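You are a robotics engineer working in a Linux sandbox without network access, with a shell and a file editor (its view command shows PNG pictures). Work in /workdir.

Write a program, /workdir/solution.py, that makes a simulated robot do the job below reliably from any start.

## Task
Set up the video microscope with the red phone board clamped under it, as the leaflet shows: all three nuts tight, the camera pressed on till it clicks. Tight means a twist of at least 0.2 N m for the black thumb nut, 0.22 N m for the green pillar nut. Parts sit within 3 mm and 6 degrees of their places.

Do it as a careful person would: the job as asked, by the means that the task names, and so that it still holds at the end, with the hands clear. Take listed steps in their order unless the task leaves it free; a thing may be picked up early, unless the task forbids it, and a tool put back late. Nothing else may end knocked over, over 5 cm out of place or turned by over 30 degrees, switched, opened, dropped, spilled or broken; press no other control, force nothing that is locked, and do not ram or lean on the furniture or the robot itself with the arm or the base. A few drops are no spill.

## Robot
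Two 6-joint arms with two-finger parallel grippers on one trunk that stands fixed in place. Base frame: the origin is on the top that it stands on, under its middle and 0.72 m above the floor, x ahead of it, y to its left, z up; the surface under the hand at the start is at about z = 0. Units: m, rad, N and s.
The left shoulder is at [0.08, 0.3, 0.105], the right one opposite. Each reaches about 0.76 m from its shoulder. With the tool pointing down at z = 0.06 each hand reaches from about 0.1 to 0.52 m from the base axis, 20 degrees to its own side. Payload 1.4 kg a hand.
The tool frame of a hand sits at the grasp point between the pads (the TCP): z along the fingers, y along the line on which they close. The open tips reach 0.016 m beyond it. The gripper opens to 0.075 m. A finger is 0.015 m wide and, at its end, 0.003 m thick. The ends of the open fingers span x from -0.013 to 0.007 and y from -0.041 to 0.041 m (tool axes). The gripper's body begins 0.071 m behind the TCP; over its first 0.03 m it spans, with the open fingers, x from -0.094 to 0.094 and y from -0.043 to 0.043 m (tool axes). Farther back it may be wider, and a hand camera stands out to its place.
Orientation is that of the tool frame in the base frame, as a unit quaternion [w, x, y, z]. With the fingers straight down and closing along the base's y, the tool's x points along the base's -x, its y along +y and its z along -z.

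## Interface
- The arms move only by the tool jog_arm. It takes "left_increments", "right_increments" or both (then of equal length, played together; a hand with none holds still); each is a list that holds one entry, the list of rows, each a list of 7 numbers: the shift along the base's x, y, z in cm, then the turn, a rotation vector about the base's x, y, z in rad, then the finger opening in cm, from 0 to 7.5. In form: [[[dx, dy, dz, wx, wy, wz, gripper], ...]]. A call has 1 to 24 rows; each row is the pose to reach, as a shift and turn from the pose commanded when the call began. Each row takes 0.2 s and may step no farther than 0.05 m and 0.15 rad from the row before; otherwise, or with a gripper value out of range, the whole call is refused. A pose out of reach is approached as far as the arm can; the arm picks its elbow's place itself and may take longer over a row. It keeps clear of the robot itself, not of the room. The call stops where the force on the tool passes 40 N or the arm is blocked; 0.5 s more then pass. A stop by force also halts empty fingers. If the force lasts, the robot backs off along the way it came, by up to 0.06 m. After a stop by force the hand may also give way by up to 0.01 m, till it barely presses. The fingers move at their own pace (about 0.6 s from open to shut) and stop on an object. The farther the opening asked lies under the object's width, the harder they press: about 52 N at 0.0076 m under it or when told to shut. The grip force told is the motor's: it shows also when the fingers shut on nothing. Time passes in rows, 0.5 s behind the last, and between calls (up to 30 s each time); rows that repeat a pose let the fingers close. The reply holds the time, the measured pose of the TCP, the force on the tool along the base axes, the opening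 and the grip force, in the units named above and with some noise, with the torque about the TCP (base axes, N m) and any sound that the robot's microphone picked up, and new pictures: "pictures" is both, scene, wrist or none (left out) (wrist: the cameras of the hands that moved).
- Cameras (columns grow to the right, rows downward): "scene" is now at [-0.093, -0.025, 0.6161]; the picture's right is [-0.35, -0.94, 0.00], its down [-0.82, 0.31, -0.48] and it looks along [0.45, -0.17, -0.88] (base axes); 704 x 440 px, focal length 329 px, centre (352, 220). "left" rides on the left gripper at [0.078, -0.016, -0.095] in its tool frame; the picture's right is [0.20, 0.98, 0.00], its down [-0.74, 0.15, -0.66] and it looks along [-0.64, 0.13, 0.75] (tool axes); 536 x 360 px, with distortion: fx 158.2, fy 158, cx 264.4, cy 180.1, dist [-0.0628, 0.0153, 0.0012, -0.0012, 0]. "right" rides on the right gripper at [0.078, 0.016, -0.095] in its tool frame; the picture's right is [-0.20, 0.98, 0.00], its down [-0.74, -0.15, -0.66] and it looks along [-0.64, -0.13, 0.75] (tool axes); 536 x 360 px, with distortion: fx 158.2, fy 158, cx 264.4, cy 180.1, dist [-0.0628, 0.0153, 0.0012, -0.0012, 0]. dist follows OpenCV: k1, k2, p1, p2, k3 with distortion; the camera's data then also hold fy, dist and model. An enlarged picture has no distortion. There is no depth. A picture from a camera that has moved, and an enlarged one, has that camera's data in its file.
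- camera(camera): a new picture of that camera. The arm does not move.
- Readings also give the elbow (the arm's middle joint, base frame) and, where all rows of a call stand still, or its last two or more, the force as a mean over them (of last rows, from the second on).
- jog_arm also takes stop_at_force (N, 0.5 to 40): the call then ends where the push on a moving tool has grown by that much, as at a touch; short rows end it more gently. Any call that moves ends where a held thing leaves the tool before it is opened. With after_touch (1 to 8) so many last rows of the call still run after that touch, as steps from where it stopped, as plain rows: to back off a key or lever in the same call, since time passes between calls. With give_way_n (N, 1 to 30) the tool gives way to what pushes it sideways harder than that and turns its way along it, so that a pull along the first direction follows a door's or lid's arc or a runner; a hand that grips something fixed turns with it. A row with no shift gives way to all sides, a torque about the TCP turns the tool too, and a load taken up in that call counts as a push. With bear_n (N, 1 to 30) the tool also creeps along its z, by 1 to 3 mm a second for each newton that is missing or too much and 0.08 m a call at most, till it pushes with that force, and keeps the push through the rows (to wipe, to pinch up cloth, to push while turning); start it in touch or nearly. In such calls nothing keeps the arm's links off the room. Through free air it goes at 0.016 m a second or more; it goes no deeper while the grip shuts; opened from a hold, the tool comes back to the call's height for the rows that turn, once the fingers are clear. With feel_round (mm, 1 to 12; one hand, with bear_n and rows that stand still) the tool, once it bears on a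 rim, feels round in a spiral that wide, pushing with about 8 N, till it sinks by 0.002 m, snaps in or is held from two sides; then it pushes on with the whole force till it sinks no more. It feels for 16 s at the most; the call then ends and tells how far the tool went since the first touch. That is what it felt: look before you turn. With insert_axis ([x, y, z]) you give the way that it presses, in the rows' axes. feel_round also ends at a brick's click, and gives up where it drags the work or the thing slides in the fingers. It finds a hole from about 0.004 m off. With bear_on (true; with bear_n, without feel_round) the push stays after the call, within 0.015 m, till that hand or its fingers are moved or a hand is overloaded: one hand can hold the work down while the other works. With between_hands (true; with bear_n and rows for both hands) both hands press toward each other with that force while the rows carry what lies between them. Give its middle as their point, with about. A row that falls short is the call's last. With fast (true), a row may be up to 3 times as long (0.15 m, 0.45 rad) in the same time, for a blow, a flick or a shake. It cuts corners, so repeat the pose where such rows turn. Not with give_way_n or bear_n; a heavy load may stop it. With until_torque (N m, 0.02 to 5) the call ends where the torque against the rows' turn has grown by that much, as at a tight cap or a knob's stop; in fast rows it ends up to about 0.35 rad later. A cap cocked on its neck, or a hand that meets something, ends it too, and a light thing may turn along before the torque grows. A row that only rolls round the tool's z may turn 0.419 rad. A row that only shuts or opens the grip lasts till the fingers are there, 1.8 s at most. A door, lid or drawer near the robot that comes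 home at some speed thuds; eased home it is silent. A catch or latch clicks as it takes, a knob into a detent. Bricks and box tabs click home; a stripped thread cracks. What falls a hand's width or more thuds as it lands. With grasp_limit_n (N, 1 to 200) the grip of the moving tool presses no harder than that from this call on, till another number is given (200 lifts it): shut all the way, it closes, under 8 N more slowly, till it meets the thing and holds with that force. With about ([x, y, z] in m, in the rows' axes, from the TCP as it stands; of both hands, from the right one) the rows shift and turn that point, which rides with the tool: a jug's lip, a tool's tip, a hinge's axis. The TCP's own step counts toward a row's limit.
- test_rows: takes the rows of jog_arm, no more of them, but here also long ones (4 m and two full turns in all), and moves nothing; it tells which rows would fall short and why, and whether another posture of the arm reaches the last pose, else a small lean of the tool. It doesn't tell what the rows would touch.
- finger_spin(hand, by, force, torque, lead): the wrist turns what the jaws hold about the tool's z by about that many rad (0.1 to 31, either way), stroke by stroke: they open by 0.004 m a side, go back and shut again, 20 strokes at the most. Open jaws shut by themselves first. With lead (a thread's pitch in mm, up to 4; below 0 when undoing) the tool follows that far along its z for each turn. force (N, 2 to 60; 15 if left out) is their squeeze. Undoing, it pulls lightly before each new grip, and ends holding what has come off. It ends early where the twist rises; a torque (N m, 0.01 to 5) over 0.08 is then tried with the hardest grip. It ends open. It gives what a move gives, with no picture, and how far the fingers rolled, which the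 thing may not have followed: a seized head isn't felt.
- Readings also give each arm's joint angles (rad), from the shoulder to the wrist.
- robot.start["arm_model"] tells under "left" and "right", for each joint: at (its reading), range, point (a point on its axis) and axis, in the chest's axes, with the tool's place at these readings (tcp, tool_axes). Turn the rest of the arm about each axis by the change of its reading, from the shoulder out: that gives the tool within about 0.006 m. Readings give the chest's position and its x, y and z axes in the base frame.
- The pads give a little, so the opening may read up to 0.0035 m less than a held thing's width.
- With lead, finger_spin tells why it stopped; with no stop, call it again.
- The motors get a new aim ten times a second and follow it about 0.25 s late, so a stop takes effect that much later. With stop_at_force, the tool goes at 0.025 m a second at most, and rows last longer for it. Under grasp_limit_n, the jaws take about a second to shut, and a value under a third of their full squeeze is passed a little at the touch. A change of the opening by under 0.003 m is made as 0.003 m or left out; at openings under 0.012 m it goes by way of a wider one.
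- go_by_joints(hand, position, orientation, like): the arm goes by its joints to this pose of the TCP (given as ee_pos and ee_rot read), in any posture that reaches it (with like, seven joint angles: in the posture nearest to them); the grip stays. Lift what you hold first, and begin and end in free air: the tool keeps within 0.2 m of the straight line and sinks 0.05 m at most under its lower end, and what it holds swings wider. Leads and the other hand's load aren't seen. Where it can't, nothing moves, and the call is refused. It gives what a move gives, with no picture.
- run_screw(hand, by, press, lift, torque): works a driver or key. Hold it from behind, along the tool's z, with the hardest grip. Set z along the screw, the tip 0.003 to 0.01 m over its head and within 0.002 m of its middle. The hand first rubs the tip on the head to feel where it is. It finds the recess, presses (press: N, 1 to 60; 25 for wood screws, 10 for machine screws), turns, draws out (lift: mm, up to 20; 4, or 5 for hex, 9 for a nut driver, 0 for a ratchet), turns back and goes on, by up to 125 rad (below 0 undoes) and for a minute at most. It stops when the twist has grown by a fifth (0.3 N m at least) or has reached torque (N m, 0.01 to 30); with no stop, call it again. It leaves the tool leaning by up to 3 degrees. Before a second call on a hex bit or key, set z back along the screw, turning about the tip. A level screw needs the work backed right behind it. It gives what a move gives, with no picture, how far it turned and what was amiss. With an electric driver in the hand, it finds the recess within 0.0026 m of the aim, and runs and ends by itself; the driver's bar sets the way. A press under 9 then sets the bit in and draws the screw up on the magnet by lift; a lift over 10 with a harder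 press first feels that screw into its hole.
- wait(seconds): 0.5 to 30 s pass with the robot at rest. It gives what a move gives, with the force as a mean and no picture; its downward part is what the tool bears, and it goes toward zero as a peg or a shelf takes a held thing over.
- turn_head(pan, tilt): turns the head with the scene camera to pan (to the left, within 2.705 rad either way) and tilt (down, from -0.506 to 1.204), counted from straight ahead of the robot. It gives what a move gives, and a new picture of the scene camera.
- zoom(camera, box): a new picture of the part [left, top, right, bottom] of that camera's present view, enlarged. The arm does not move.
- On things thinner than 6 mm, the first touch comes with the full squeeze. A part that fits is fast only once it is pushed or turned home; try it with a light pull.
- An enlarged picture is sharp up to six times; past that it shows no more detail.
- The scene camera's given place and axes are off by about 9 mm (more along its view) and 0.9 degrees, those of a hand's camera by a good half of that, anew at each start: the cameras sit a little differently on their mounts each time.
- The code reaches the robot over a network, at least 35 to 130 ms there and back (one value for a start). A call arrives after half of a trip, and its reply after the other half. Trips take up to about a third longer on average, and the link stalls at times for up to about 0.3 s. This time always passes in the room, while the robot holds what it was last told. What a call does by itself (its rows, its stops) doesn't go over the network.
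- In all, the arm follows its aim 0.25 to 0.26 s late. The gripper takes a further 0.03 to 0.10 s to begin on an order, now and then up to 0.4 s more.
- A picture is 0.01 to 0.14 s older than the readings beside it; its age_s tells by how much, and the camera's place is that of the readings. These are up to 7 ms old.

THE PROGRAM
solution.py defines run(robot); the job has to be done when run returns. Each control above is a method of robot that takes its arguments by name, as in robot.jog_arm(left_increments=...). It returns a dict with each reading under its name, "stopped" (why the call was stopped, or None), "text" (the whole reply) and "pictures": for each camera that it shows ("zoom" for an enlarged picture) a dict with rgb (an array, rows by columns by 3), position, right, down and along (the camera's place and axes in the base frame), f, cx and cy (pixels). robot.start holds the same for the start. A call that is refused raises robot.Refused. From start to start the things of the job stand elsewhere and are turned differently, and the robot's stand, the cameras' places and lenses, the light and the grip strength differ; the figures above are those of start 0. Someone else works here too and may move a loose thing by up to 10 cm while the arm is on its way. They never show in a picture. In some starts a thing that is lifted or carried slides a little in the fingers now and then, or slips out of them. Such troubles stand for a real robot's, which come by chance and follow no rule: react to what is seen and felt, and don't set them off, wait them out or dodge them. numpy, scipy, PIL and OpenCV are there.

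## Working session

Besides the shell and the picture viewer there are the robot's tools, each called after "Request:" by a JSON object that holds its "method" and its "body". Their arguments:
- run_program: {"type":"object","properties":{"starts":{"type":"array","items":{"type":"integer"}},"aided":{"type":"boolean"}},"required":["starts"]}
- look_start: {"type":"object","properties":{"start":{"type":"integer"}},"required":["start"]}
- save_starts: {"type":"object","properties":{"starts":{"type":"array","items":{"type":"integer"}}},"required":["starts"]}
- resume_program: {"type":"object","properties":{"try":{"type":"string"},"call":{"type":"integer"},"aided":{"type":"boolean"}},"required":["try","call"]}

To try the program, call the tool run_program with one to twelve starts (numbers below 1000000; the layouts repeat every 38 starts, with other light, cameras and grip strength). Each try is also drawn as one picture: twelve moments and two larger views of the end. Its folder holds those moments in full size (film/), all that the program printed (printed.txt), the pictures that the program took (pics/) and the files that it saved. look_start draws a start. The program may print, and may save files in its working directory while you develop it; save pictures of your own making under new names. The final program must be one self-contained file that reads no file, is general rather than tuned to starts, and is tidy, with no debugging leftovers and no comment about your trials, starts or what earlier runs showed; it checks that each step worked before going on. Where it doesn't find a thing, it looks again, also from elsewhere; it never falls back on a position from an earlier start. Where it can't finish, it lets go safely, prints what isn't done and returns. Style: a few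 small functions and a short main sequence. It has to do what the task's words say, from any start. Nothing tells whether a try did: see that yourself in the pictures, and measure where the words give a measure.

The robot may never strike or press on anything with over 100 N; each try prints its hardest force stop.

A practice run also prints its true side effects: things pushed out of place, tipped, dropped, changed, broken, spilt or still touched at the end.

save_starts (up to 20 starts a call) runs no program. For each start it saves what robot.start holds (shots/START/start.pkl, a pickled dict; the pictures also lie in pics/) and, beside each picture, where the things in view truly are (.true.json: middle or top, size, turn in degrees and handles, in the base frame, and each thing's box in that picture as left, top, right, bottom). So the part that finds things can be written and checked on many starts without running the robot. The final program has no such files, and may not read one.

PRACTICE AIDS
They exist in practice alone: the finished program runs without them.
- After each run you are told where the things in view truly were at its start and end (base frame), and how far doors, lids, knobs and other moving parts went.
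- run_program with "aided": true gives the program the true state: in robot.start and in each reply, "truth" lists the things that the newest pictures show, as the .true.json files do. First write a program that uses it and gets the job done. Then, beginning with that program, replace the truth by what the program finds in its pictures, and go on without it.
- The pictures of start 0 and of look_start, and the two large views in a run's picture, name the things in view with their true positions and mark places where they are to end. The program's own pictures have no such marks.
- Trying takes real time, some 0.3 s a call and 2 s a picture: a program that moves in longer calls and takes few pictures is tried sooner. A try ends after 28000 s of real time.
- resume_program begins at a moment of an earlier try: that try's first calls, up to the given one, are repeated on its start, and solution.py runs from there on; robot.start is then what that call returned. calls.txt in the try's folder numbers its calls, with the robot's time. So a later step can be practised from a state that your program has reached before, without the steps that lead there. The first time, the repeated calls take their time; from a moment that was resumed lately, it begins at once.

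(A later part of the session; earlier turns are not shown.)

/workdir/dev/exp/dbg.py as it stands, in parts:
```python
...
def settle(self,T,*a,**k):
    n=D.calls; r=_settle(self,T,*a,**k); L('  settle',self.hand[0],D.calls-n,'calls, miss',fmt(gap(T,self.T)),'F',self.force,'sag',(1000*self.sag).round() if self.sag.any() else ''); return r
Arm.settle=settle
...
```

```bash
cd /workdir && for s in 11 13 19; do echo start $s; grep -E "settle|=====" runs/045_start$s/dbg.txt | sed -E 's/F \[[^]]*\]//; s/calls, miss//' | grep -v "sag $" | cut -c1-130 | head -48; done
```

```text
start 11
[54 100s] ===== teal cradle left pinch 0 tilt -10 drop 0 sweep 0 cost 0.9  from [206. 214.   0.] cpu 0
[79 152s]   settle l 2  (-0.8 -0.5 -0.7 | 0.3 -0.0 0.0)  sag [-3.  0. -2.  4. -1. -4.]
[96 165s] ===== red phone board left pinch 0 tilt 0 drop 0 sweep 0 cost 0.9  from [323. 221.   8.] cpu 0
[129 226s]   settle l 3  (0.6 -0.5 0.4 | -0.1 -0.1 0.2)  sag [ 1. -0. -3.  2.  2.  3.]
[138 235s]   settle l 3  (-1.0 0.7 -0.6 | 0.2 0.2 -0.2)  sag [ 1.  1. -5.  1. -1. -2.]
[148 245s]   settle l 3  (0.6 -0.5 1.3 | -0.2 -0.0 0.2)  sag [-1. -0.  2.  1. -0.  2.]
[161 251s] ===== left gold clamp left pinch 0 tilt 20 drop 0 sweep 0 cost 0.8  from [383. 342.  -0.] cpu 1
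[168 273s] ===== left gold clamp left pinch 0 tilt -10 drop 0 sweep 0 cost 0.9  from [375. 351.  -0.] cpu 1
[209 335s] ===== right gold clamp left pinch 0 tilt 10 drop 0 sweep 0 cost 0.7  from [146.  20.  -0.] cpu 1
[219 359s]   settle l 2  (-0.2 -0.3 0.6 | -0.1 -0.1 0.2)  sag [-0.  1.  1. -2.  1. -1.]
[251 418s] ===== left thumb nut left pinch 0 tilt 30 drop 0 sweep 120 cost 0.9  from [430. 174.   0.] cpu 3
[266 454s] ===== left thumb nut left pinch 0 tilt 0 drop 0 sweep 75 cost 0.9  from [341. 146.  -0.] cpu 3
[382 733s] ===== left thumb nut right pinch 0 tilt 10 drop 0 sweep 105 cost 0.9  from [272.  79.  33.] cpu 3
[391 756s]   settle r 3  (-0.5 0.1 -2.8 | -0.1 0.1 0.1)  sag [-1. -2. -3.  2.  4.  0.]
[445 822s] ===== right thumb nut left pinch 0 tilt 20 drop 0 sweep 90 cost 1.1  from [575. 294.  -0.] cpu 3
[452 834s] ===== right thumb nut left pinch 0 tilt 40 drop 0 sweep 120 cost 1.2  from [583. 295.   0.] cpu 3
[454 842s] ===== right thumb nut left pinch 0 tilt 20 drop 0 sweep 90 cost 1.7  from [567. 293.  -0.] cpu 3
[459 851s] ===== right thumb nut left pinch 0 tilt 40 drop 0 sweep 120 cost 1.8  from [578. 295.  -0.] cpu 3
[461 860s] ===== right thumb nut left pinch 0 tilt -10 drop 0 sweep 60 cost 2.1  from [566. 293.  -0.] cpu 3
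[469 882s]   settle l 3  (0.0 0.2 -1.4 | -0.2 0.1 0.4)  sag [ -4.  -9.  -4.  17. -19.   8.]
[485 916s]   settle l 3  (-0.6 -0.1 0.1 | 0.0 -0.1 -0.1)  sag [ -1. -23.  20.  -9.  13.  12.]
[574 1152s] ===== right thumb nut right pinch 0 tilt 30 drop 0 sweep 120 cost 0.9  from [273. -53.  31.] cpu 3
[585 1183s]   settle r 3  (-0.5 0.3 -0.5 | -0.1 -0.1 0.1)  sag [-4. -8.  3. -1. -4.  2.]
[601 1202s] ===== long spacer right pinch 0 tilt 60 drop 24 sweep 0 cost 1.7  from [ 398. -134.   -0.] cpu 2
[624 1238s]   settle r 2  (-0.4 0.2 -1.2 | 0.2 0.0 0.4)  sag [-2. -3.  3. -7. -4.  5.]
[655 1279s] ===== ring lamp left pinch 1 tilt 40s-14 drop 0 sweep 0 cost 3.8 STOPOVER [140.   148.55] from [574.  44.   0.] cpu 7
[663 1307s] ===== ring lamp left pinch 5 tilt 50 drop 0 sweep 0 cost 2.3 STOPOVER [140.   -18.55] from [567.  54.  -0.] cpu 8
[672 1334s]   settle l 3  (13.5 -2.6 12.1 | -0.6 -3.0 0.1)  sag [  1. -25.  20. -54.  14.   1.]
[681 1348s] ===== ring lamp left pinch 2 tilt 40s-26 drop 0 sweep 0 cost 4.6 STOPOVER [174.27 162.04] from [579.  45.  -0.] cpu 8
[688 1377s]   settle l 3  (-16.2 -5.7 -10.1 | -5.7 1.3 0.1)  sag [ -4.  25. -20.  60. -40.  30.]
[692 1381s] ===== ring lamp left pinch 1 tilt 40 drop 0 sweep 0 cost 2.5 STOPOVER [140.   148.55] from [575.  57.  -0.] cpu 8
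[699 1406s]   settle l 3  (3.3 -4.2 -9.0 | -8.2 -3.2 0.9)  sag [ -4.  25. -20.  60. -40.  30.]
[700 1406s] ===== ring lamp left pinch 5 tilt 50s14 drop 0 sweep 0 cost 4.9 STOPOVER [140.   -18.55] from [617.  40.  -0.] cpu 7
[706 1428s]   settle l 2  (-1.0 9.6 -9.6 | -0.1 2.3 1.2)  sag [ -4. -25.  20. -60. -40.  26.]
[710 1436s]   settle l 3  (8.2 13.0 -2.1 | 0.1 -0.3 1.4)  sag [ -4. -25.  20. -60. -25.  30.]
[714 1440s] ===== ring lamp left pinch 2 tilt 50s-14 drop 0 sweep 0 cost 5.2 STOPOVER [140.   148.55] from [628.  46.  -0.] cpu 6
[718 1460s]   settle l 2  (-6.3 -6.2 -9.0 | -6.6 -3.6 -0.5)  sag [ -4.  25. -20.  60. -40.  30.]
[722 1468s]   settle l 3  (-11.8 -9.5 1.5 | -5.9 -3.2 -0.9)  sag [  4.  25. -20.  60. -40.  30.]
[726 1473s] ===== ring lamp left pinch 1 tilt 45s-14 drop 0 sweep 0 cost 5.2 STOPOVER [140.   148.55] from [627.  42.  -0.] cpu 6
[731 1494s]   settle l 3  (-24.4 2.0 -10.4 | -3.6 3.7 1.0)  sag [ -4.  25. -20.  60. -40.  30.]
[735 1498s] ===== ring lamp left pinch 1 tilt 50s-14 drop 0 sweep 0 cost 5.9 STOPOVER [140.   148.55] from [632.  40.  -0.] cpu 6
[740 1518s]   settle l 3  (-15.6 0.4 -8.7 | -4.0 1.6 0.6)  sag [ -4.  25. -20.  60. -40.  30.]
[744 1526s]   settle l 3  (-14.7 -3.5 -0.4 | -4.2 0.2 0.2)  sag [ -4.  25. -20.  60. -40.  30.]
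    t=time.process_time(); plan=_choose(bench,part); part=plan.part; L('=====',part.name,plan_str(part,plan),'' if plan.stopover i
start 13
[56 95s] ===== teal cradle left pinch 0 tilt 20 drop 0 sweep 0 cost 1.0  from [561. 248.   0.] cpu 0
[82 150s]   settle l 2  (0.5 1.1 -0.7 | 0.3 0.1 -0.1)  sag [ 1. -2. -5.  3. -0.  2.]
[97 162s] ===== red phone board left pinch 0 tilt 10 drop 0 sweep 0 cost 0.9  from [336.  87.   8.] cpu 0
[130 233s] ===== left gold clamp left pinch 0 tilt 20 drop 0 sweep 0 cost 0.7  from [455.  36.  -0.] cpu 1
[139 252s]   settle l 2  (0.4 0.3 0.5 | 0.1 -0.2 0.1)  sag [-2. -0.  3. -2. -2. -1.]
[154 282s]   settle l 2  (0.0 0.4 -0.2 | 0.0 -0.0 0.1)  sag [-1. -3. -0. -3. -2.  1.]
[173 304s] ===== right gold clamp left pinch 0 tilt 20 drop 0 sweep 0 cost 0.9  from [484. 145.  -0.] cpu 0
[185 335s]   settle l 3  (0.5 1.4 0.5 | 0.1 -0.2 0.3)  sag [-1.  4. -1.  3.  2.  2.]
[199 359s]   settle l 3  (0.6 0.8 0.4 | 0.1 0.2 -0.1)  sag [ 0. -1. -9.  5.  2.  2.]
[215 381s] ===== left thumb nut left pinch 0 tilt 30 drop 0 sweep 120 cost 0.9  from [487.  87.  -0.] cpu 3
[225 406s]   settle l 3  (-0.3 0.0 -0.0 | 0.1 0.2 -0.0)  sag [-1.  2. -6.  6. -0.  0.]
[300 614s] ===== right thumb nut left pinch 0 tilt 20 drop 0 sweep 90 cost 1.2  from [200. 250.   0.] cpu 3
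[390 860s] ===== long spacer right pinch 0 tilt 60 drop 24 sweep 0 cost 1.7  from [270. 200.  -0.] cpu 1
[401 887s]   settle r 2  (-0.1 -0.4 -0.0 | -0.1 -0.0 -0.0)  sag [  2.  -5.  11. -15.   4.   0.]
[416 906s]   settle r 2  (0.1 0.5 -0.9 | -0.1 0.3 -0.0)  sag [  4.  -6.   5. -10.  11.  -2.]
[448 943s] ===== ring lamp right pinch 2 tilt -10 drop 0 sweep 0 cost 2.5  from [ 209. -305.    0.] cpu 1
[458 967s]   settle r 2  (0.5 -0.0 0.0 | -0.1 -0.0 0.1)  sag [ -0. -11.   7.  -5.   2.  -3.]
[473 989s]   settle r 2  (-0.0 0.5 -1.0 | -0.1 0.1 0.1)  sag [-1. -6. -2. -2. -0. -4.]
[512 1038s] ===== orange spacer left pinch 0 tilt 45s-14 drop 0 sweep 0 cost 2.4 STOPOVER [240.  90.] from [558. -63.  -0.] cpu 7
[523 1069s]   settle l 3  (0.4 0.8 1.4 | 0.1 0.1 -0.0)  sag [ -2.  -5.  14. -15.   3.  11.]
[534 1087s] ===== orange spacer left pinch 0 tilt 45 drop 12 sweep 0 cost 1.3  from [244.  87.   0.] cpu 1
[586 1165s] ===== focus arm right pinch 0 tilt 40 drop 0 sweep 0 cost 1.0  from [ 398. -395.    0.] cpu 1
[609 1208s]   settle r 3  (0.5 -1.0 0.6 | -0.1 0.0 -0.1)  sag [  4. -12.   1. -13.  12.  -1.]
[634 1231s] ===== monitor bracket right pinch 0 tilt 30 drop 0 sweep 0 cost 1.2  from [ 258. -458.   -0.] cpu 6
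[643 1259s]   settle r 2  (0.5 -0.4 0.2 | 0.1 -0.2 -0.0)  sag [-4. -9.  6. -3. -5. -5.]
[659 1284s]   settle r 3  (-0.4 0.3 0.8 | 0.0 0.2 -0.1)  sag [ -1. -10.   4.  -5.  -5.  -0.]
[678 1305s] ===== washer right pinch 0 tilt 30 drop 0 sweep 0 cost 1.2  from [ 439. -110.   -0.] cpu 2
[687 1329s]   settle r 2  (0.9 0.1 0.3 | -0.2 -0.0 -0.1)  sag [ -1.  -5.  11. -10.  -3.  -1.]
[717 1364s] ===== green nut right pinch 0 tilt 0 drop 0 sweep 0 cost 0.1 STOPOVER [230.  90.] from [ 422. -212.    0.] cpu 7
[726 1392s]   settle r 2  (-0.0 0.3 -0.7 | -0.2 0.3 -0.0)  sag [ -1. -10.  11.  -8.  -3.  -3.]
[735 1416s]   settle r 2  (-0.3 -0.4 0.1 | -0.1 0.1 -0.1)  sag [  3. -13.  11.  -8.   3.   1.]
[739 1421s] ===== green nut right pinch 0 tilt 40 drop 0 sweep 105 cost 1.2  from [231.  89.   0.] cpu 1
[748 1438s]   settle r 3  (0.8 -0.4 1.0 | 0.2 0.1 -0.2)  sag [  3.  -7.   8. -11.   5.  -3.]
[762 1460s]   settle r 2  (0.6 -0.2 -0.4 | -0.1 0.3 -0.2)  sag [-3. -8.  5. -6. -5.  1.]
[844 1675s] ===== green nut left pinch 0 tilt 50 drop 0 sweep 105 cost 1.3  from [358. -89. 180.] cpu 1
[852 1694s]   settle l 2  (0.0 -0.2 0.3 | -0.2 0.0 0.2)  sag [-0. -3.  9. -8.  4. 12.]
[868 1712s] ===== zoom lens right pinch 0 tilt 20 drop 0 sweep 0 cost 1.0  from [  95. -149.    0.] cpu 2
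[878 1738s]   settle r 3  (5.1 -1.9 -0.8 | -0.2 0.0 -1.9)  sag [ 4. -6. -4.  5. 26. 19.]
[882 1740s] ===== zoom lens right pinch 0 tilt 45 drop 0 sweep 0 cost 1.0  from [  97. -148.    0.] cpu 2
[885 1749s]   settle r 1  (4.5 2.5 1.1 | 2.0 0.4 -1.0)  sag [ 4. -6. -4.  5. 26. 19.]
[889 1757s]   settle r 3  (5.1 -0.4 0.7 | 0.2 -0.1 -1.4)  sag [  4.  25. -14.  26.  21.  30.]
[893 1760s] ===== zoom lens right pinch 0 tilt 20 drop 0 sweep 0 cost 1.6  from [  95. -150.    0.] cpu 3
[896 1769s]   settle r 1  (2.4 -4.3 -2.5 | -2.5 0.9 -2.7)  sag [  4.  25. -14.  26.  21.  30.]
[900 1777s]   settle r 3  (5.3 -0.1 0.0 | 0.1 0.0 -2.0)  sag [  4. -14.  -2.   7.  23.  17.]
[904 1779s] ===== zoom lens right pinch 0 tilt 45 drop 0 sweep 0 cost 1.6  from [  97. -148.    0.] cpu 2
[907 1789s]   settle r 1  (4.6 1.5 1.8 | 2.3 0.6 -0.6)  sag [  4. -14.  -2.   7.  23.  17.]
[911 1796s]   settle r 3  (4.8 -0.9 0.6 | 0.2 0.2 -1.4)  sag [  4.  25. -16.  28.  18.  30.]
[927 1819s]   settle r 3  (2.2 -4.0 -1.5 | -0.3 0.4 -0.8)  sag [  4. -22.   5. -33.  22.  -6.]
start 19
[56 95s] ===== teal cradle left pinch 0 tilt 0 drop 0 sweep 0 cost 0.7  from [205. 344.   0.] cpu 0
[96 164s] ===== red phone board left pinch 0 tilt 0 drop 0 sweep 0 cost 0.9  from [327. 304.   8.] cpu 0
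[127 216s]   settle l 3  (0.1 -0.1 0.8 | -0.4 -0.0 -0.0)  sag [ 0. -4.  1. -2.  2.  1.]
[140 222s] ===== left gold clamp left pinch 0 tilt 0 drop 0 sweep 0 cost 0.5  from [436. 239.  -0.] cpu 0
[182 279s] ===== right gold clamp left pinch 0 tilt 0 drop 0 sweep 0 cost 0.5  from [129. 462.  -0.] cpu 0
[222 339s] ===== left thumb nut left pinch 0 tilt 30 drop 0 sweep 120 cost 0.9  from [269. 446.  -0.] cpu 3
[232 366s]   settle l 2  (-0.1 0.5 -0.3 | 0.1 0.1 0.1)  sag [-2.  2.  3. -5. -3. -3.]
[319 584s] ===== left thumb nut left pinch 0 tilt 0 drop 0 sweep 75 cost 0.9  from [279. 177.  27.] cpu 2
[343 624s] ===== right thumb nut left pinch 0 tilt 30 drop 0 sweep 120 cost 0.9  from [558. 295.   0.] cpu 3
[438 866s] ===== right thumb nut left pinch 0 tilt 0 drop 0 sweep 105 cost 0.7  from [278.  46.  24.] cpu 3
[447 892s]   settle l 2  (-0.2 -1.0 -0.0 | -0.2 0.1 0.0)  sag [-0.  2.  2. -4.  2. 10.]
[462 913s]   settle l 3  (2.7 -1.8 -21.1 | 0.7 0.6 0.1)  sag [  0. -25. -20.  60.   6.  14.]
[485 942s] ===== right thumb nut right pinch 0 tilt 30 drop 0 sweep 120 cost 0.9  from [290.  38.  30.] cpu 3
[494 963s]   settle r 3  (0.6 0.5 0.3 | -0.2 -0.2 -0.0)  sag [  4. -14.   3.   2.   4.   3.]
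[514 983s] ===== right thumb nut right pinch 0 tilt 0 drop 0 sweep 75 cost 0.9  from [282.  30.  31.] cpu 2
[523 1004s]   settle r 2  (1.1 0.3 -0.2 | -0.0 -0.0 0.1)  sag [ -1.  -6. -10.  17.  -9.  -3.]
[541 1032s] ===== long spacer left pinch 0 tilt 40 drop 72 sweep 0 cost 2.1  from [530.  58.  -0.] cpu 1
[552 1060s]   settle l 3  (0.5 1.0 0.8 | -0.0 -0.0 0.2)  sag [  2. -14.  20. -15.  10.   5.]
[568 1085s]   settle l 2  (0.6 -0.5 -0.7 | 0.1 0.2 0.2)  sag [ -4.  -5.  -4.  -1. -10.  -0.]
[594 1119s] ===== ring lamp left pinch 0 tilt 30 drop 48 sweep 0 cost 1.7  from [ 377. -154.    0.] cpu 1
[604 1144s]   settle l 3  (1.9 -1.1 6.2 | -0.3 -0.4 0.2)  sag [ -3. -20.  20. -26.   3.   3.]
[613 1160s] ===== ring lamp right pinch 5 tilt 40 drop 0 sweep 0 cost 1.8  from [ 377. -154.    0.] cpu 1
[622 1185s]   settle r 3  (-0.0 -0.4 0.2 | 0.0 0.2 -0.1)  sag [  4.   2. -10.  13.  -2.  23.]
[637 1208s]   settle r 3  (-0.3 0.3 -0.7 | 0.1 0.1 0.1)  sag [  3.   5. -17.   0.   5.  19.]
[663 1239s] ===== orange spacer left pinch 0 tilt 45 drop 12 sweep 0 cost 1.4  from [455. 184.   0.] cpu 1
[668 1252s]   settle l 1  (-0.2 -1.7 1.2 | 0.0 -0.8 -0.1)  sag [ -3. -20.  20. -26.   3.   3.]
[672 1260s]   settle l 3  (-0.4 -0.8 0.9 | -0.1 -0.1 -0.2)  sag [  4. -10.   9.  -9.  10.   4.]
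[686 1281s]   settle l 2  (0.1 0.3 -0.2 | -0.1 0.2 -0.0)  sag [-3. -7.  2. -6. -5.  5.]
[709 1306s] ===== focus arm right pinch 0 tilt 10 drop 0 sweep 0 cost 0.2 STOPOVER [ 150.   -117.04] from [ 334. -315.   -0.] cpu 
[718 1334s]   settle r 2  (0.1 -0.6 -0.4 | 0.1 -0.1 0.1)  sag [ 1.  1. -3.  4.  1. 18.]
[727 1350s]   settle r 2  (-0.3 -1.0 -0.8 | -0.1 -0.1 -0.2)  sag [ 4.  1. -8. -4.  7. 24.]
[731 1356s] ===== focus arm left pinch 0 tilt 40 drop 0 sweep 0 cost 1.0  from [ 150. -117.    0.] cpu 1
[743 1383s]   settle l 3  (-0.1 -1.4 0.3 | 0.0 -0.0 0.0)  sag [  0. -17.  20. -19.   2.   5.]
[758 1406s]   settle l 3  (0.4 -0.1 0.0 | -0.3 0.2 0.1)  sag [ -4. -13.  -1. -12.  -9.   5.]
[780 1429s] ===== monitor bracket right pinch 1 tilt 0 drop 0 sweep 0 cost 0.5 STOPOVER [248.   -84.57] from [ 172. -199.   -0.] c
[789 1460s]   settle r 2  (-0.1 -0.5 -0.4 | 0.2 -0.0 0.1)  sag [ 4.  3. -5.  0.  5. 19.]
[797 1472s]   settle r 2  (0.6 -0.6 -0.4 | 0.0 -0.1 0.2)  sag [ 3.  2. -7.  4. -2. 17.]
[801 1478s] ===== monitor bracket left pinch 1 tilt 40 drop 0 sweep 0 cost 0.9  from [250. -85.   0.] cpu 0
[812 1499s] ===== monitor bracket left pinch 0 tilt 30 drop 0 sweep 0 cost 1.0  from [ 273. -101.    0.] cpu 0
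[833 1537s]   settle l 2  (0.2 0.5 -0.8 | 0.1 0.1 0.2)  sag [  3. -14.   7.  -8.   9.   2.]
[852 1557s] ===== washer right pinch 0 tilt 45 drop 0 sweep 0 cost 0.8  from [175.  57.  -0.] cpu 1
[860 1573s]   settle r 2  (0.5 0.6 0.4 | 0.2 0.0 0.2)  sag [ 1.  8. -8.  3.  3. 16.]
[875 1598s]   settle r 3  (0.3 -0.8 4.5 | 0.3 -0.1 0.1)  sag [ 4.  4. -3. -3.  8. 22.]
[891 1613s] ===== green nut left pinch 0 tilt 45 drop 0 sweep 105 cost 1.5  from [ 254. -287.   -0.] cpu 1
[901 1639s]   settle l 3  (0.4 -1.4 2.7 | -0.3 -0.2 -0.1)  sag [ -0. -22.  20. -20.   2.   1.]
[916 1664s]   settle l 3  (0.5 0.6 1.0 | -0.2 -0.1 0.3)  sag [ -4.  -8.  -1.   1. -14.   1.]
[986 1877s] ===== zoom lens left pinch 0 tilt 45 drop 0 sweep 0 cost 0.8  from [564. 198.  -0.] cpu 2
[1011 1924s]   settle l 3  (-0.3 0.3 -1.7 | 0.2 0.3 0.1)  sag [  2.  -3. -10. -26.   5.   5.]
```

```bash
cd /workdir && awk -F'[][ ]' '$2>=868 && $2<=935' runs/045_start13/dbg.txt | cut -c1-210 | grep -v "green\|stand" | head -50; sed -n 876,880p runs/045_start13/calls.txt | cut -c1-300
```

```text
[868 1712s] CHECKPOINT 13 868
[868 1712s] ===== zoom lens right pinch 0 tilt 20 drop 0 sweep 0 cost 1.0  from [  95. -149.    0.] cpu 2
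[871 1722s]   grip (57,) width 57.0 squeeze 0.1
[873 1727s] see#521 r zoom lens: ok sc 0.83 n 544 moved (-1.5 -1.7 0.1 | -0.2 0.4 1.5) sd (2.7 3.9 2.3 | 0.8 0.5 2.0) px/mm 2.9
[874 1730s]   settle r 1 calls, miss (2.4 -1.2 -2.4 | -0.3 1.2 -0.7) F [-0.3 -0.2 -0.1] sag 
[875 1730s] see#522 r zoom lens: ok sc 0.85 n 544 moved (0.4 -0.2 0.4 | 0.1 0.0 1.4) sd (1.4 1.6 0.8 | 0.3 0.3 1.8) px/mm 2.8
[878 1738s]   settle r 3 calls, miss (5.1 -1.9 -0.8 | -0.2 0.0 -1.9) F [-0.4  0.7 -0.6] sag [ 4. -6. -4.  5. 26. 19.]
[879 1739s] TROUBLE something is in the way at the zoom lens; trying again in ['fetch']
[880 1740s] SEARCH zoom lens
[882 1740s]   find merit 0.57 [  95. -150.   -0.]
[882 1740s] FOUND zoom lens [  97. -148.    0.] up 1.00 views 1
[882 1740s] ===== zoom lens right pinch 0 tilt 45 drop 0 sweep 0 cost 1.0  from [  97. -148.    0.] cpu 2
[884 1746s] see#523 r zoom lens: ok sc 0.93 n 440 moved (-2.1 -0.9 0.8 | 0.5 -0.3 -0.2) sd (3.2 3.8 2.1 | 0.8 0.6 3.0) px/mm 2.7
[885 1749s]   settle r 1 calls, miss (4.5 2.5 1.1 | 2.0 0.4 -1.0) F [0.1 0.2 0.1] sag [ 4. -6. -4.  5. 26. 19.]
[886 1749s] see#524 r zoom lens: ok sc 0.91 n 420 moved (-0.8 0.6 0.4 | 0.3 0.0 1.4) sd (1.7 1.8 1.0 | 0.4 0.4 2.4) px/mm 2.7
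[889 1757s]   settle r 3 calls, miss (5.1 -0.4 0.7 | 0.2 -0.1 -1.4) F [-0.3 -0.4  0.3] sag [  4.  25. -14.  26.  21.  30.]
[890 1758s] TROUBLE something is in the way at the zoom lens; trying again in ['fetch']
[891 1760s] SEARCH zoom lens
[893 1760s]   find merit 0.47 [  94. -151.   -0.]
[893 1760s] FOUND zoom lens [  95. -150.    0.] up 1.00 views 1
[893 1760s] ===== zoom lens right pinch 0 tilt 20 drop 0 sweep 0 cost 1.6  from [  95. -150.    0.] cpu 3
[895 1766s] see#525 r zoom lens: ok sc 0.83 n 554 moved (-1.0 -0.0 0.3 | -0.0 0.3 3.1) sd (3.2 4.1 2.3 | 0.7 0.5 4.3) px/mm 2.9
[896 1769s]   settle r 1 calls, miss (2.4 -4.3 -2.5 | -2.5 0.9 -2.7) F [-0.1  0.4  0.1] sag [  4.  25. -14.  26.  21.  30.]
[897 1769s] see#526 r zoom lens: ok sc 0.82 n 540 moved (-0.9 -0.6 -0.1 | -0.3 0.2 1.4) sd (1.4 1.7 0.9 | 0.4 0.3 2.1) px/mm 2.9
[900 1777s]   settle r 3 calls, miss (5.3 -0.1 0.0 | 0.1 0.0 -2.0) F [-0.3 -1.1 -0.9] sag [  4. -14.  -2.   7.  23.  17.]
[901 1778s] TROUBLE something is in the way at the zoom lens; trying again in ['fetch']
[902 1779s] SEARCH zoom lens
[904 1779s]   find merit 0.58 [  96. -150.   -0.]
[904 1779s] FOUND zoom lens [  97. -148.    0.] up 1.00 views 1
[904 1779s] ===== zoom lens right pinch 0 tilt 45 drop 0 sweep 0 cost 1.6  from [  97. -148.    0.] cpu 2
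[906 1786s] see#527 r zoom lens: ok sc 0.93 n 442 moved (-2.8 -1.0 0.7 | 0.6 -0.3 0.7) sd (3.2 3.9 2.0 | 0.8 0.6 3.1) px/mm 2.7
[907 1789s]   settle r 1 calls, miss (4.6 1.5 1.8 | 2.3 0.6 -0.6) F [ 0.   0.1 -0.7] sag [  4. -14.  -2.   7.  23.  17.]
[908 1789s] see#528 r zoom lens: ok sc 0.93 n 415 moved (-0.0 0.8 0.6 | 0.3 -0.1 -0.3) sd (1.7 1.9 1.0 | 0.4 0.4 2.4) px/mm 2.6
[911 1796s]   settle r 3 calls, miss (4.8 -0.9 0.6 | 0.2 0.2 -1.4) F [-0.5  0.6  0.1] sag [  4.  25. -16.  28.  18.  30.]
[912 1798s]   grip (0, 200) width 42.9 squeeze 52.1
[914 1799s] see#529 r zoom lens: ok sc 0.96 n 365 moved (1.4 0.2 -0.1 | -0.2 -0.2 0.0) sd (1.3 0.7 1.0 | 0.6 1.1 0.4) px/mm 2.6
[915 1799s] see#530 s zoom lens: NO sc 0.00 n 0 moved (0.0 0.0 0.0 | 0.0 0.0 0.0) sd (1.7 2.1 1.2 | 0.5 0.5 0.6) px/mm 3.9
[915 1799s] in hand (2.7 -0.3 -1.8 | 0.1 -0.1 -0.2)
[917 1810s] attend 321 mm 22 deg
[920 1810s] see#533 r zoom lens: ok sc 0.87 n 353 moved (0.1 0.2 -0.0 | 0.1 0.1 0.1) sd (0.7 0.7 0.6 | 0.6 0.6 0.4) px/mm 2.6
[921 1810s] see#535 r ring lamp: ok sc 0.88 n 185 moved (-0.1 -0.0 -0.9 | 0.1 1.1 -1.0) sd (0.4 0.4 0.6 | 0.3 0.3 0.3) px/mm 1.3
[921 1810s] see#536 r focus arm: ok sc 0.89 n 188 moved (0.4 -0.3 -0.7 | 0.6 0.4 -0.9) sd (0.3 0.3 0.4 | 0.2 0.2 0.2) px/mm 1.3
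[921 1810s] see#537 r zoom lens: ok sc 0.87 n 254 moved (0.0 0.2 -0.1 | 0.1 0.1 0.1) sd (0.4 0.3 0.2 | 0.3 0.3 0.4) px/mm 1.8
[922 1810s] see#539 l ring lamp: ok sc 0.77 n 398 moved (0.1 0.1 -0.4 | -0.1 0.7 0.1) sd (0.3 0.5 0.5 | 0.3 0.3 0.3) px/mm 1.6
[922 1810s] see#540 l focus arm: ok sc 0.76 n 310 moved (0.4 -0.4 -0.9 | 0.0 0.5 -0.0) sd (0.2 0.4 0.4 | 0.2 0.2 0.2) px/mm 1.7
[922 1810s] see#541 l zoom lens: ok sc 0.91 n 174 moved (-1.4 -1.6 0.3 | -0.3 0.1 0.1) sd (0.4 0.5 0.4 | 0.3 0.3 0.5) px/mm 2.1
[923 1810s] see#543 s ring lamp: ok sc 0.91 n 354 moved (-0.0 0.3 -0.3 | 0.0 0.5 -0.4) sd (0.2 0.3 0.3 | 0.2 0.2 0.2) px/mm 2.8
[923 1810s] see#544 s focus arm: ok sc 0.87 n 226 moved (0.2 0.1 0.1 | -0.0 0.4 -0.7) sd (0.2 0.2 0.2 | 0.2 0.2 0.2) px/mm 3.0
[923 1810s] see#545 s zoom lens: ok sc 0.92 n 53 moved (0.4 2.1 0.9 | -0.8 -0.1 1.3) sd (0.3 1.2 0.4 | 0.3 0.3 1.0) px/mm 3.3
[924 1810s] see#547 r ring lamp: ok sc 0.90 n 220 moved (-0.4 -0.0 0.1 | 0.1 0.1 -0.1) sd (0.2 0.3 0.3 | 0.2 0.2 0.3) px/mm 1.4
876 1733.1 s jog_arm
877 1735.5 s jog_arm
878 1737.8 s jog_arm
879 1739.3 s jog_arm
880 1740.5 s jog_arm
```

```bash
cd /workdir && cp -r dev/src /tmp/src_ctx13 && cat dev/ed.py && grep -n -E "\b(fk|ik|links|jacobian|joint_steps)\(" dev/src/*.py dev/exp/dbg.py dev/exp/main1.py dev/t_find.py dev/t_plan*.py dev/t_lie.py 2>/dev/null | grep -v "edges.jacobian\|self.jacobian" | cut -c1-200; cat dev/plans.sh
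```

```text
def P(f): return f if '/' in f else next(__import__('glob').iglob('/workdir/dev/src/'+f+'*'))
def sub(f,a,b,new):
    f=P(f); s=open(f).read(); assert s.count(a)==1,(f,a,s.count(a)); i=s.index(a); j=s.index(b,i+1) if b else len(s); open(f,'w').write(s[:i]+new+s[j:])
def rep(f,a,b):
    f=P(f); s=open(f).read(); assert s.count(a)==1,(f,a,s.count(a)); open(f,'w').write(s.replace(a,b))
dev/src/20_vision.py:83:    def jacobian(self, T):
dev/src/30_kin.py:9:def links(hand, q):
dev/src/30_kin.py:21:def fk(hand, q):
dev/src/30_kin.py:22:    return links(hand, q)[4]
dev/src/30_kin.py:25:def ik(hand, T):
dev/src/30_kin.py:41:def jacobian(hand, q):
dev/src/30_kin.py:43:    shoulder, elbow, wrist, root, T = links(hand, q)
dev/src/50_arm.py:32:        J, miss = jacobian(self.hand, q)[:3], 1000 * np.array(reply[self.hand + '_ee_pos']) - fk(self.hand, q)[:3, 3]
dev/src/50_arm.py:47:        return fk(self.hand, self.q)
dev/src/50_arm.py:56:        return fk(self.hand, self.target)
dev/src/50_arm.py:63:        H[:, self.slot] = np.tile(jacobian(self.hand, self.q), 3)
dev/src/50_arm.py:75:        return self.leeway(q) > 0.015 and q[2] > 0.44 and (links(self.hand, q)[3] - links(self.hand, q)[0]) @ rz(q[0])[:, 0] > 25
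dev/src/50_arm.py:78:        q = ik(self.hand, T)
dev/src/50_arm.py:83:        q = ik(self.hand, T)
dev/src/50_arm.py:102:            aims, begin = [q - self.offset + self.sag for q in path[:24]], fk(self.hand, self.aim)
dev/src/50_arm.py:103:            lead = joint_steps(self.hand, self.aim, aims[0], 46.0, 0.142)[1:-1]
dev/src/50_arm.py:105:            rows = [[*map(float, gap(begin, fk(self.hand, q)) * (0.1, 0.1, 0.1, 1, 1, 1)), self.opening / 10] for q in aims]
dev/src/50_arm.py:140:            steps = joint_steps(self.hand, path[-1], stop, 32.0, 0.13)
dev/src/50_arm.py:147:        J = jacobian(self.hand, path[-1])[:3] * np.array([[1], [1], [2]])
dev/src/50_arm.py:158:            self.sag = np.clip(self.sag + 0.8 * (ik(self.hand, T) - self.q), -MOST_SAG, MOST_SAG)
dev/src/50_arm.py:164:        return q - force * (lever(point - T[:3, 3]) @ jacobian(self.hand, q))[2] / STIFFNESS
dev/src/50_arm.py:177:        shoulder, elbow, _, root, T = links(self.hand, q)
dev/src/50_arm.py:183:        shoulder, elbow, wrist, root, T = links(self.hand, q)
dev/src/50_arm.py:188:        _, elbow, wrist, root, T = links(self.hand, q)
dev/src/50_arm.py:194:def joint_steps(hand, a, b, step, turn):
dev/src/50_arm.py:196:    speeds = [jacobian(hand, a + (b - a) * share) @ (b - a) for share in (0, 0.25, 0.5, 0.75, 1)]
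dev/src/60_bench.py:157:            balls = np.concatenate([balls, [np.c_[apply(fk(arm.hand, q), load), np.zeros(len(load))] for q in path]], 1)
dev/src/60_bench.py:168:            upper = apply(inv(pose(links(arm.hand, q)[0], rz(q[0]) @ ry(q[1]))), balls[k, 8:, :3])
dev/src/60_bench.py:210:        return np.array([fk(self.arm.hand, q)[:3, 3] for q in path])
dev/src/60_bench.py:221:            J = jacobian(self.arm.hand, q) * np.array([[1], [1], [1], [160], [160], [160]])
dev/src/60_bench.py:244:                    self.checked[link] = self.free(joint_steps(self.arm.hand, nodes[link[0]], nodes[link[1]], 12.0, 0.1)).all()
dev/src/70_plan.py:115:    room = bench.clearance(arm, [ik(arm.hand, lifted(T, 2.0)) if T[2, 3] < 60 else q for T, q in zip(poses, path)], opening, without=without).min()
dev/src/70_plan.py:124:    eye = (fk(arm.hand, q) @ arm.camera.local)[:3, 3]
dev/src/70_plan.py:137:    return cost + 2.0 * (cost < np.inf and hidden(bench, plan, ik(arm.hand, backed(tool, STANDOFF)), T))
dev/src/80_survey.py:91:        T = fk(arm.hand, q)
dev/src/80_survey.py:122:            options.append((shown @ interest[rows] / (300 + norm(fk(arm.hand, q)[:3, 3] - points.mean(0))), arm, q, shown))
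dev/src/85_skills.py:58:    higher = (arm.solve(lifted(before, rise)) for rise in range(20, 140, 20) if hidden(bench, plan, ik(arm.hand, before), part.T))
dev/src/85_skills.py:62:    bench.travel(arm, ik(arm.hand, before), plan.opening)
dev/src/85_skills.py:89:    beside = [arm.q, *(ik(arm.hand, backed(lifted(T, plan.drop), back)) for T in work[:4 if plan.sweep else 1] for back in (0, STANDOFF))]
dev/src/85_skills.py:135:    stops = [ik(arm.hand, over(part, plan.goal, entry + rise)) for rise in (26, 20, 14, 8)]
dev/src/85_skills.py:226:    arc = [ik(arm.hand, lifted(goal, 0.5 - 2 * share) @ pose(R=rz(-plan.sweep * share)) @ plan.grasp) for share in shares]
dev/src/85_skills.py:230:        arm.send([arm.target, *joint_steps(arm.hand, arm.q, arc[reached], 10.0, 0.1)[1:-1], *arc[reached::-1]])
dev/src/85_skills.py:249:        arm.send(joint_steps(arm.hand, arm.target, arm.pushing(T, part.middle, force), 8.0, 0.05)[1:])
dev/src/85_skills.py:277:    bench.travel(arm, ik(arm.hand, lifted(touchdown(bench, plan), STANDOFF)))
dev/src/85_skills.py:337:        bench.travel(arm, ik(arm.hand, backed(part.seat.T @ start, STANDOFF)), plan.pinch.width)
dev/t_plan.py:29:            g=gap(fk(s.hand,a),fk(s.hand,c))
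#!/bin/bash
# plans.sh N... : dry runs, two at a time
cd /workdir; export OMP_NUM_THREADS=1
printf '%s\n' "$@" | xargs -P2 -I{} sh -c 'python3 dev/t_plan.py {} 2>&1 | tail -4 > /tmp/plan_{}.txt'
for n in "$@"; do cat /tmp/plan_$n.txt; done
```

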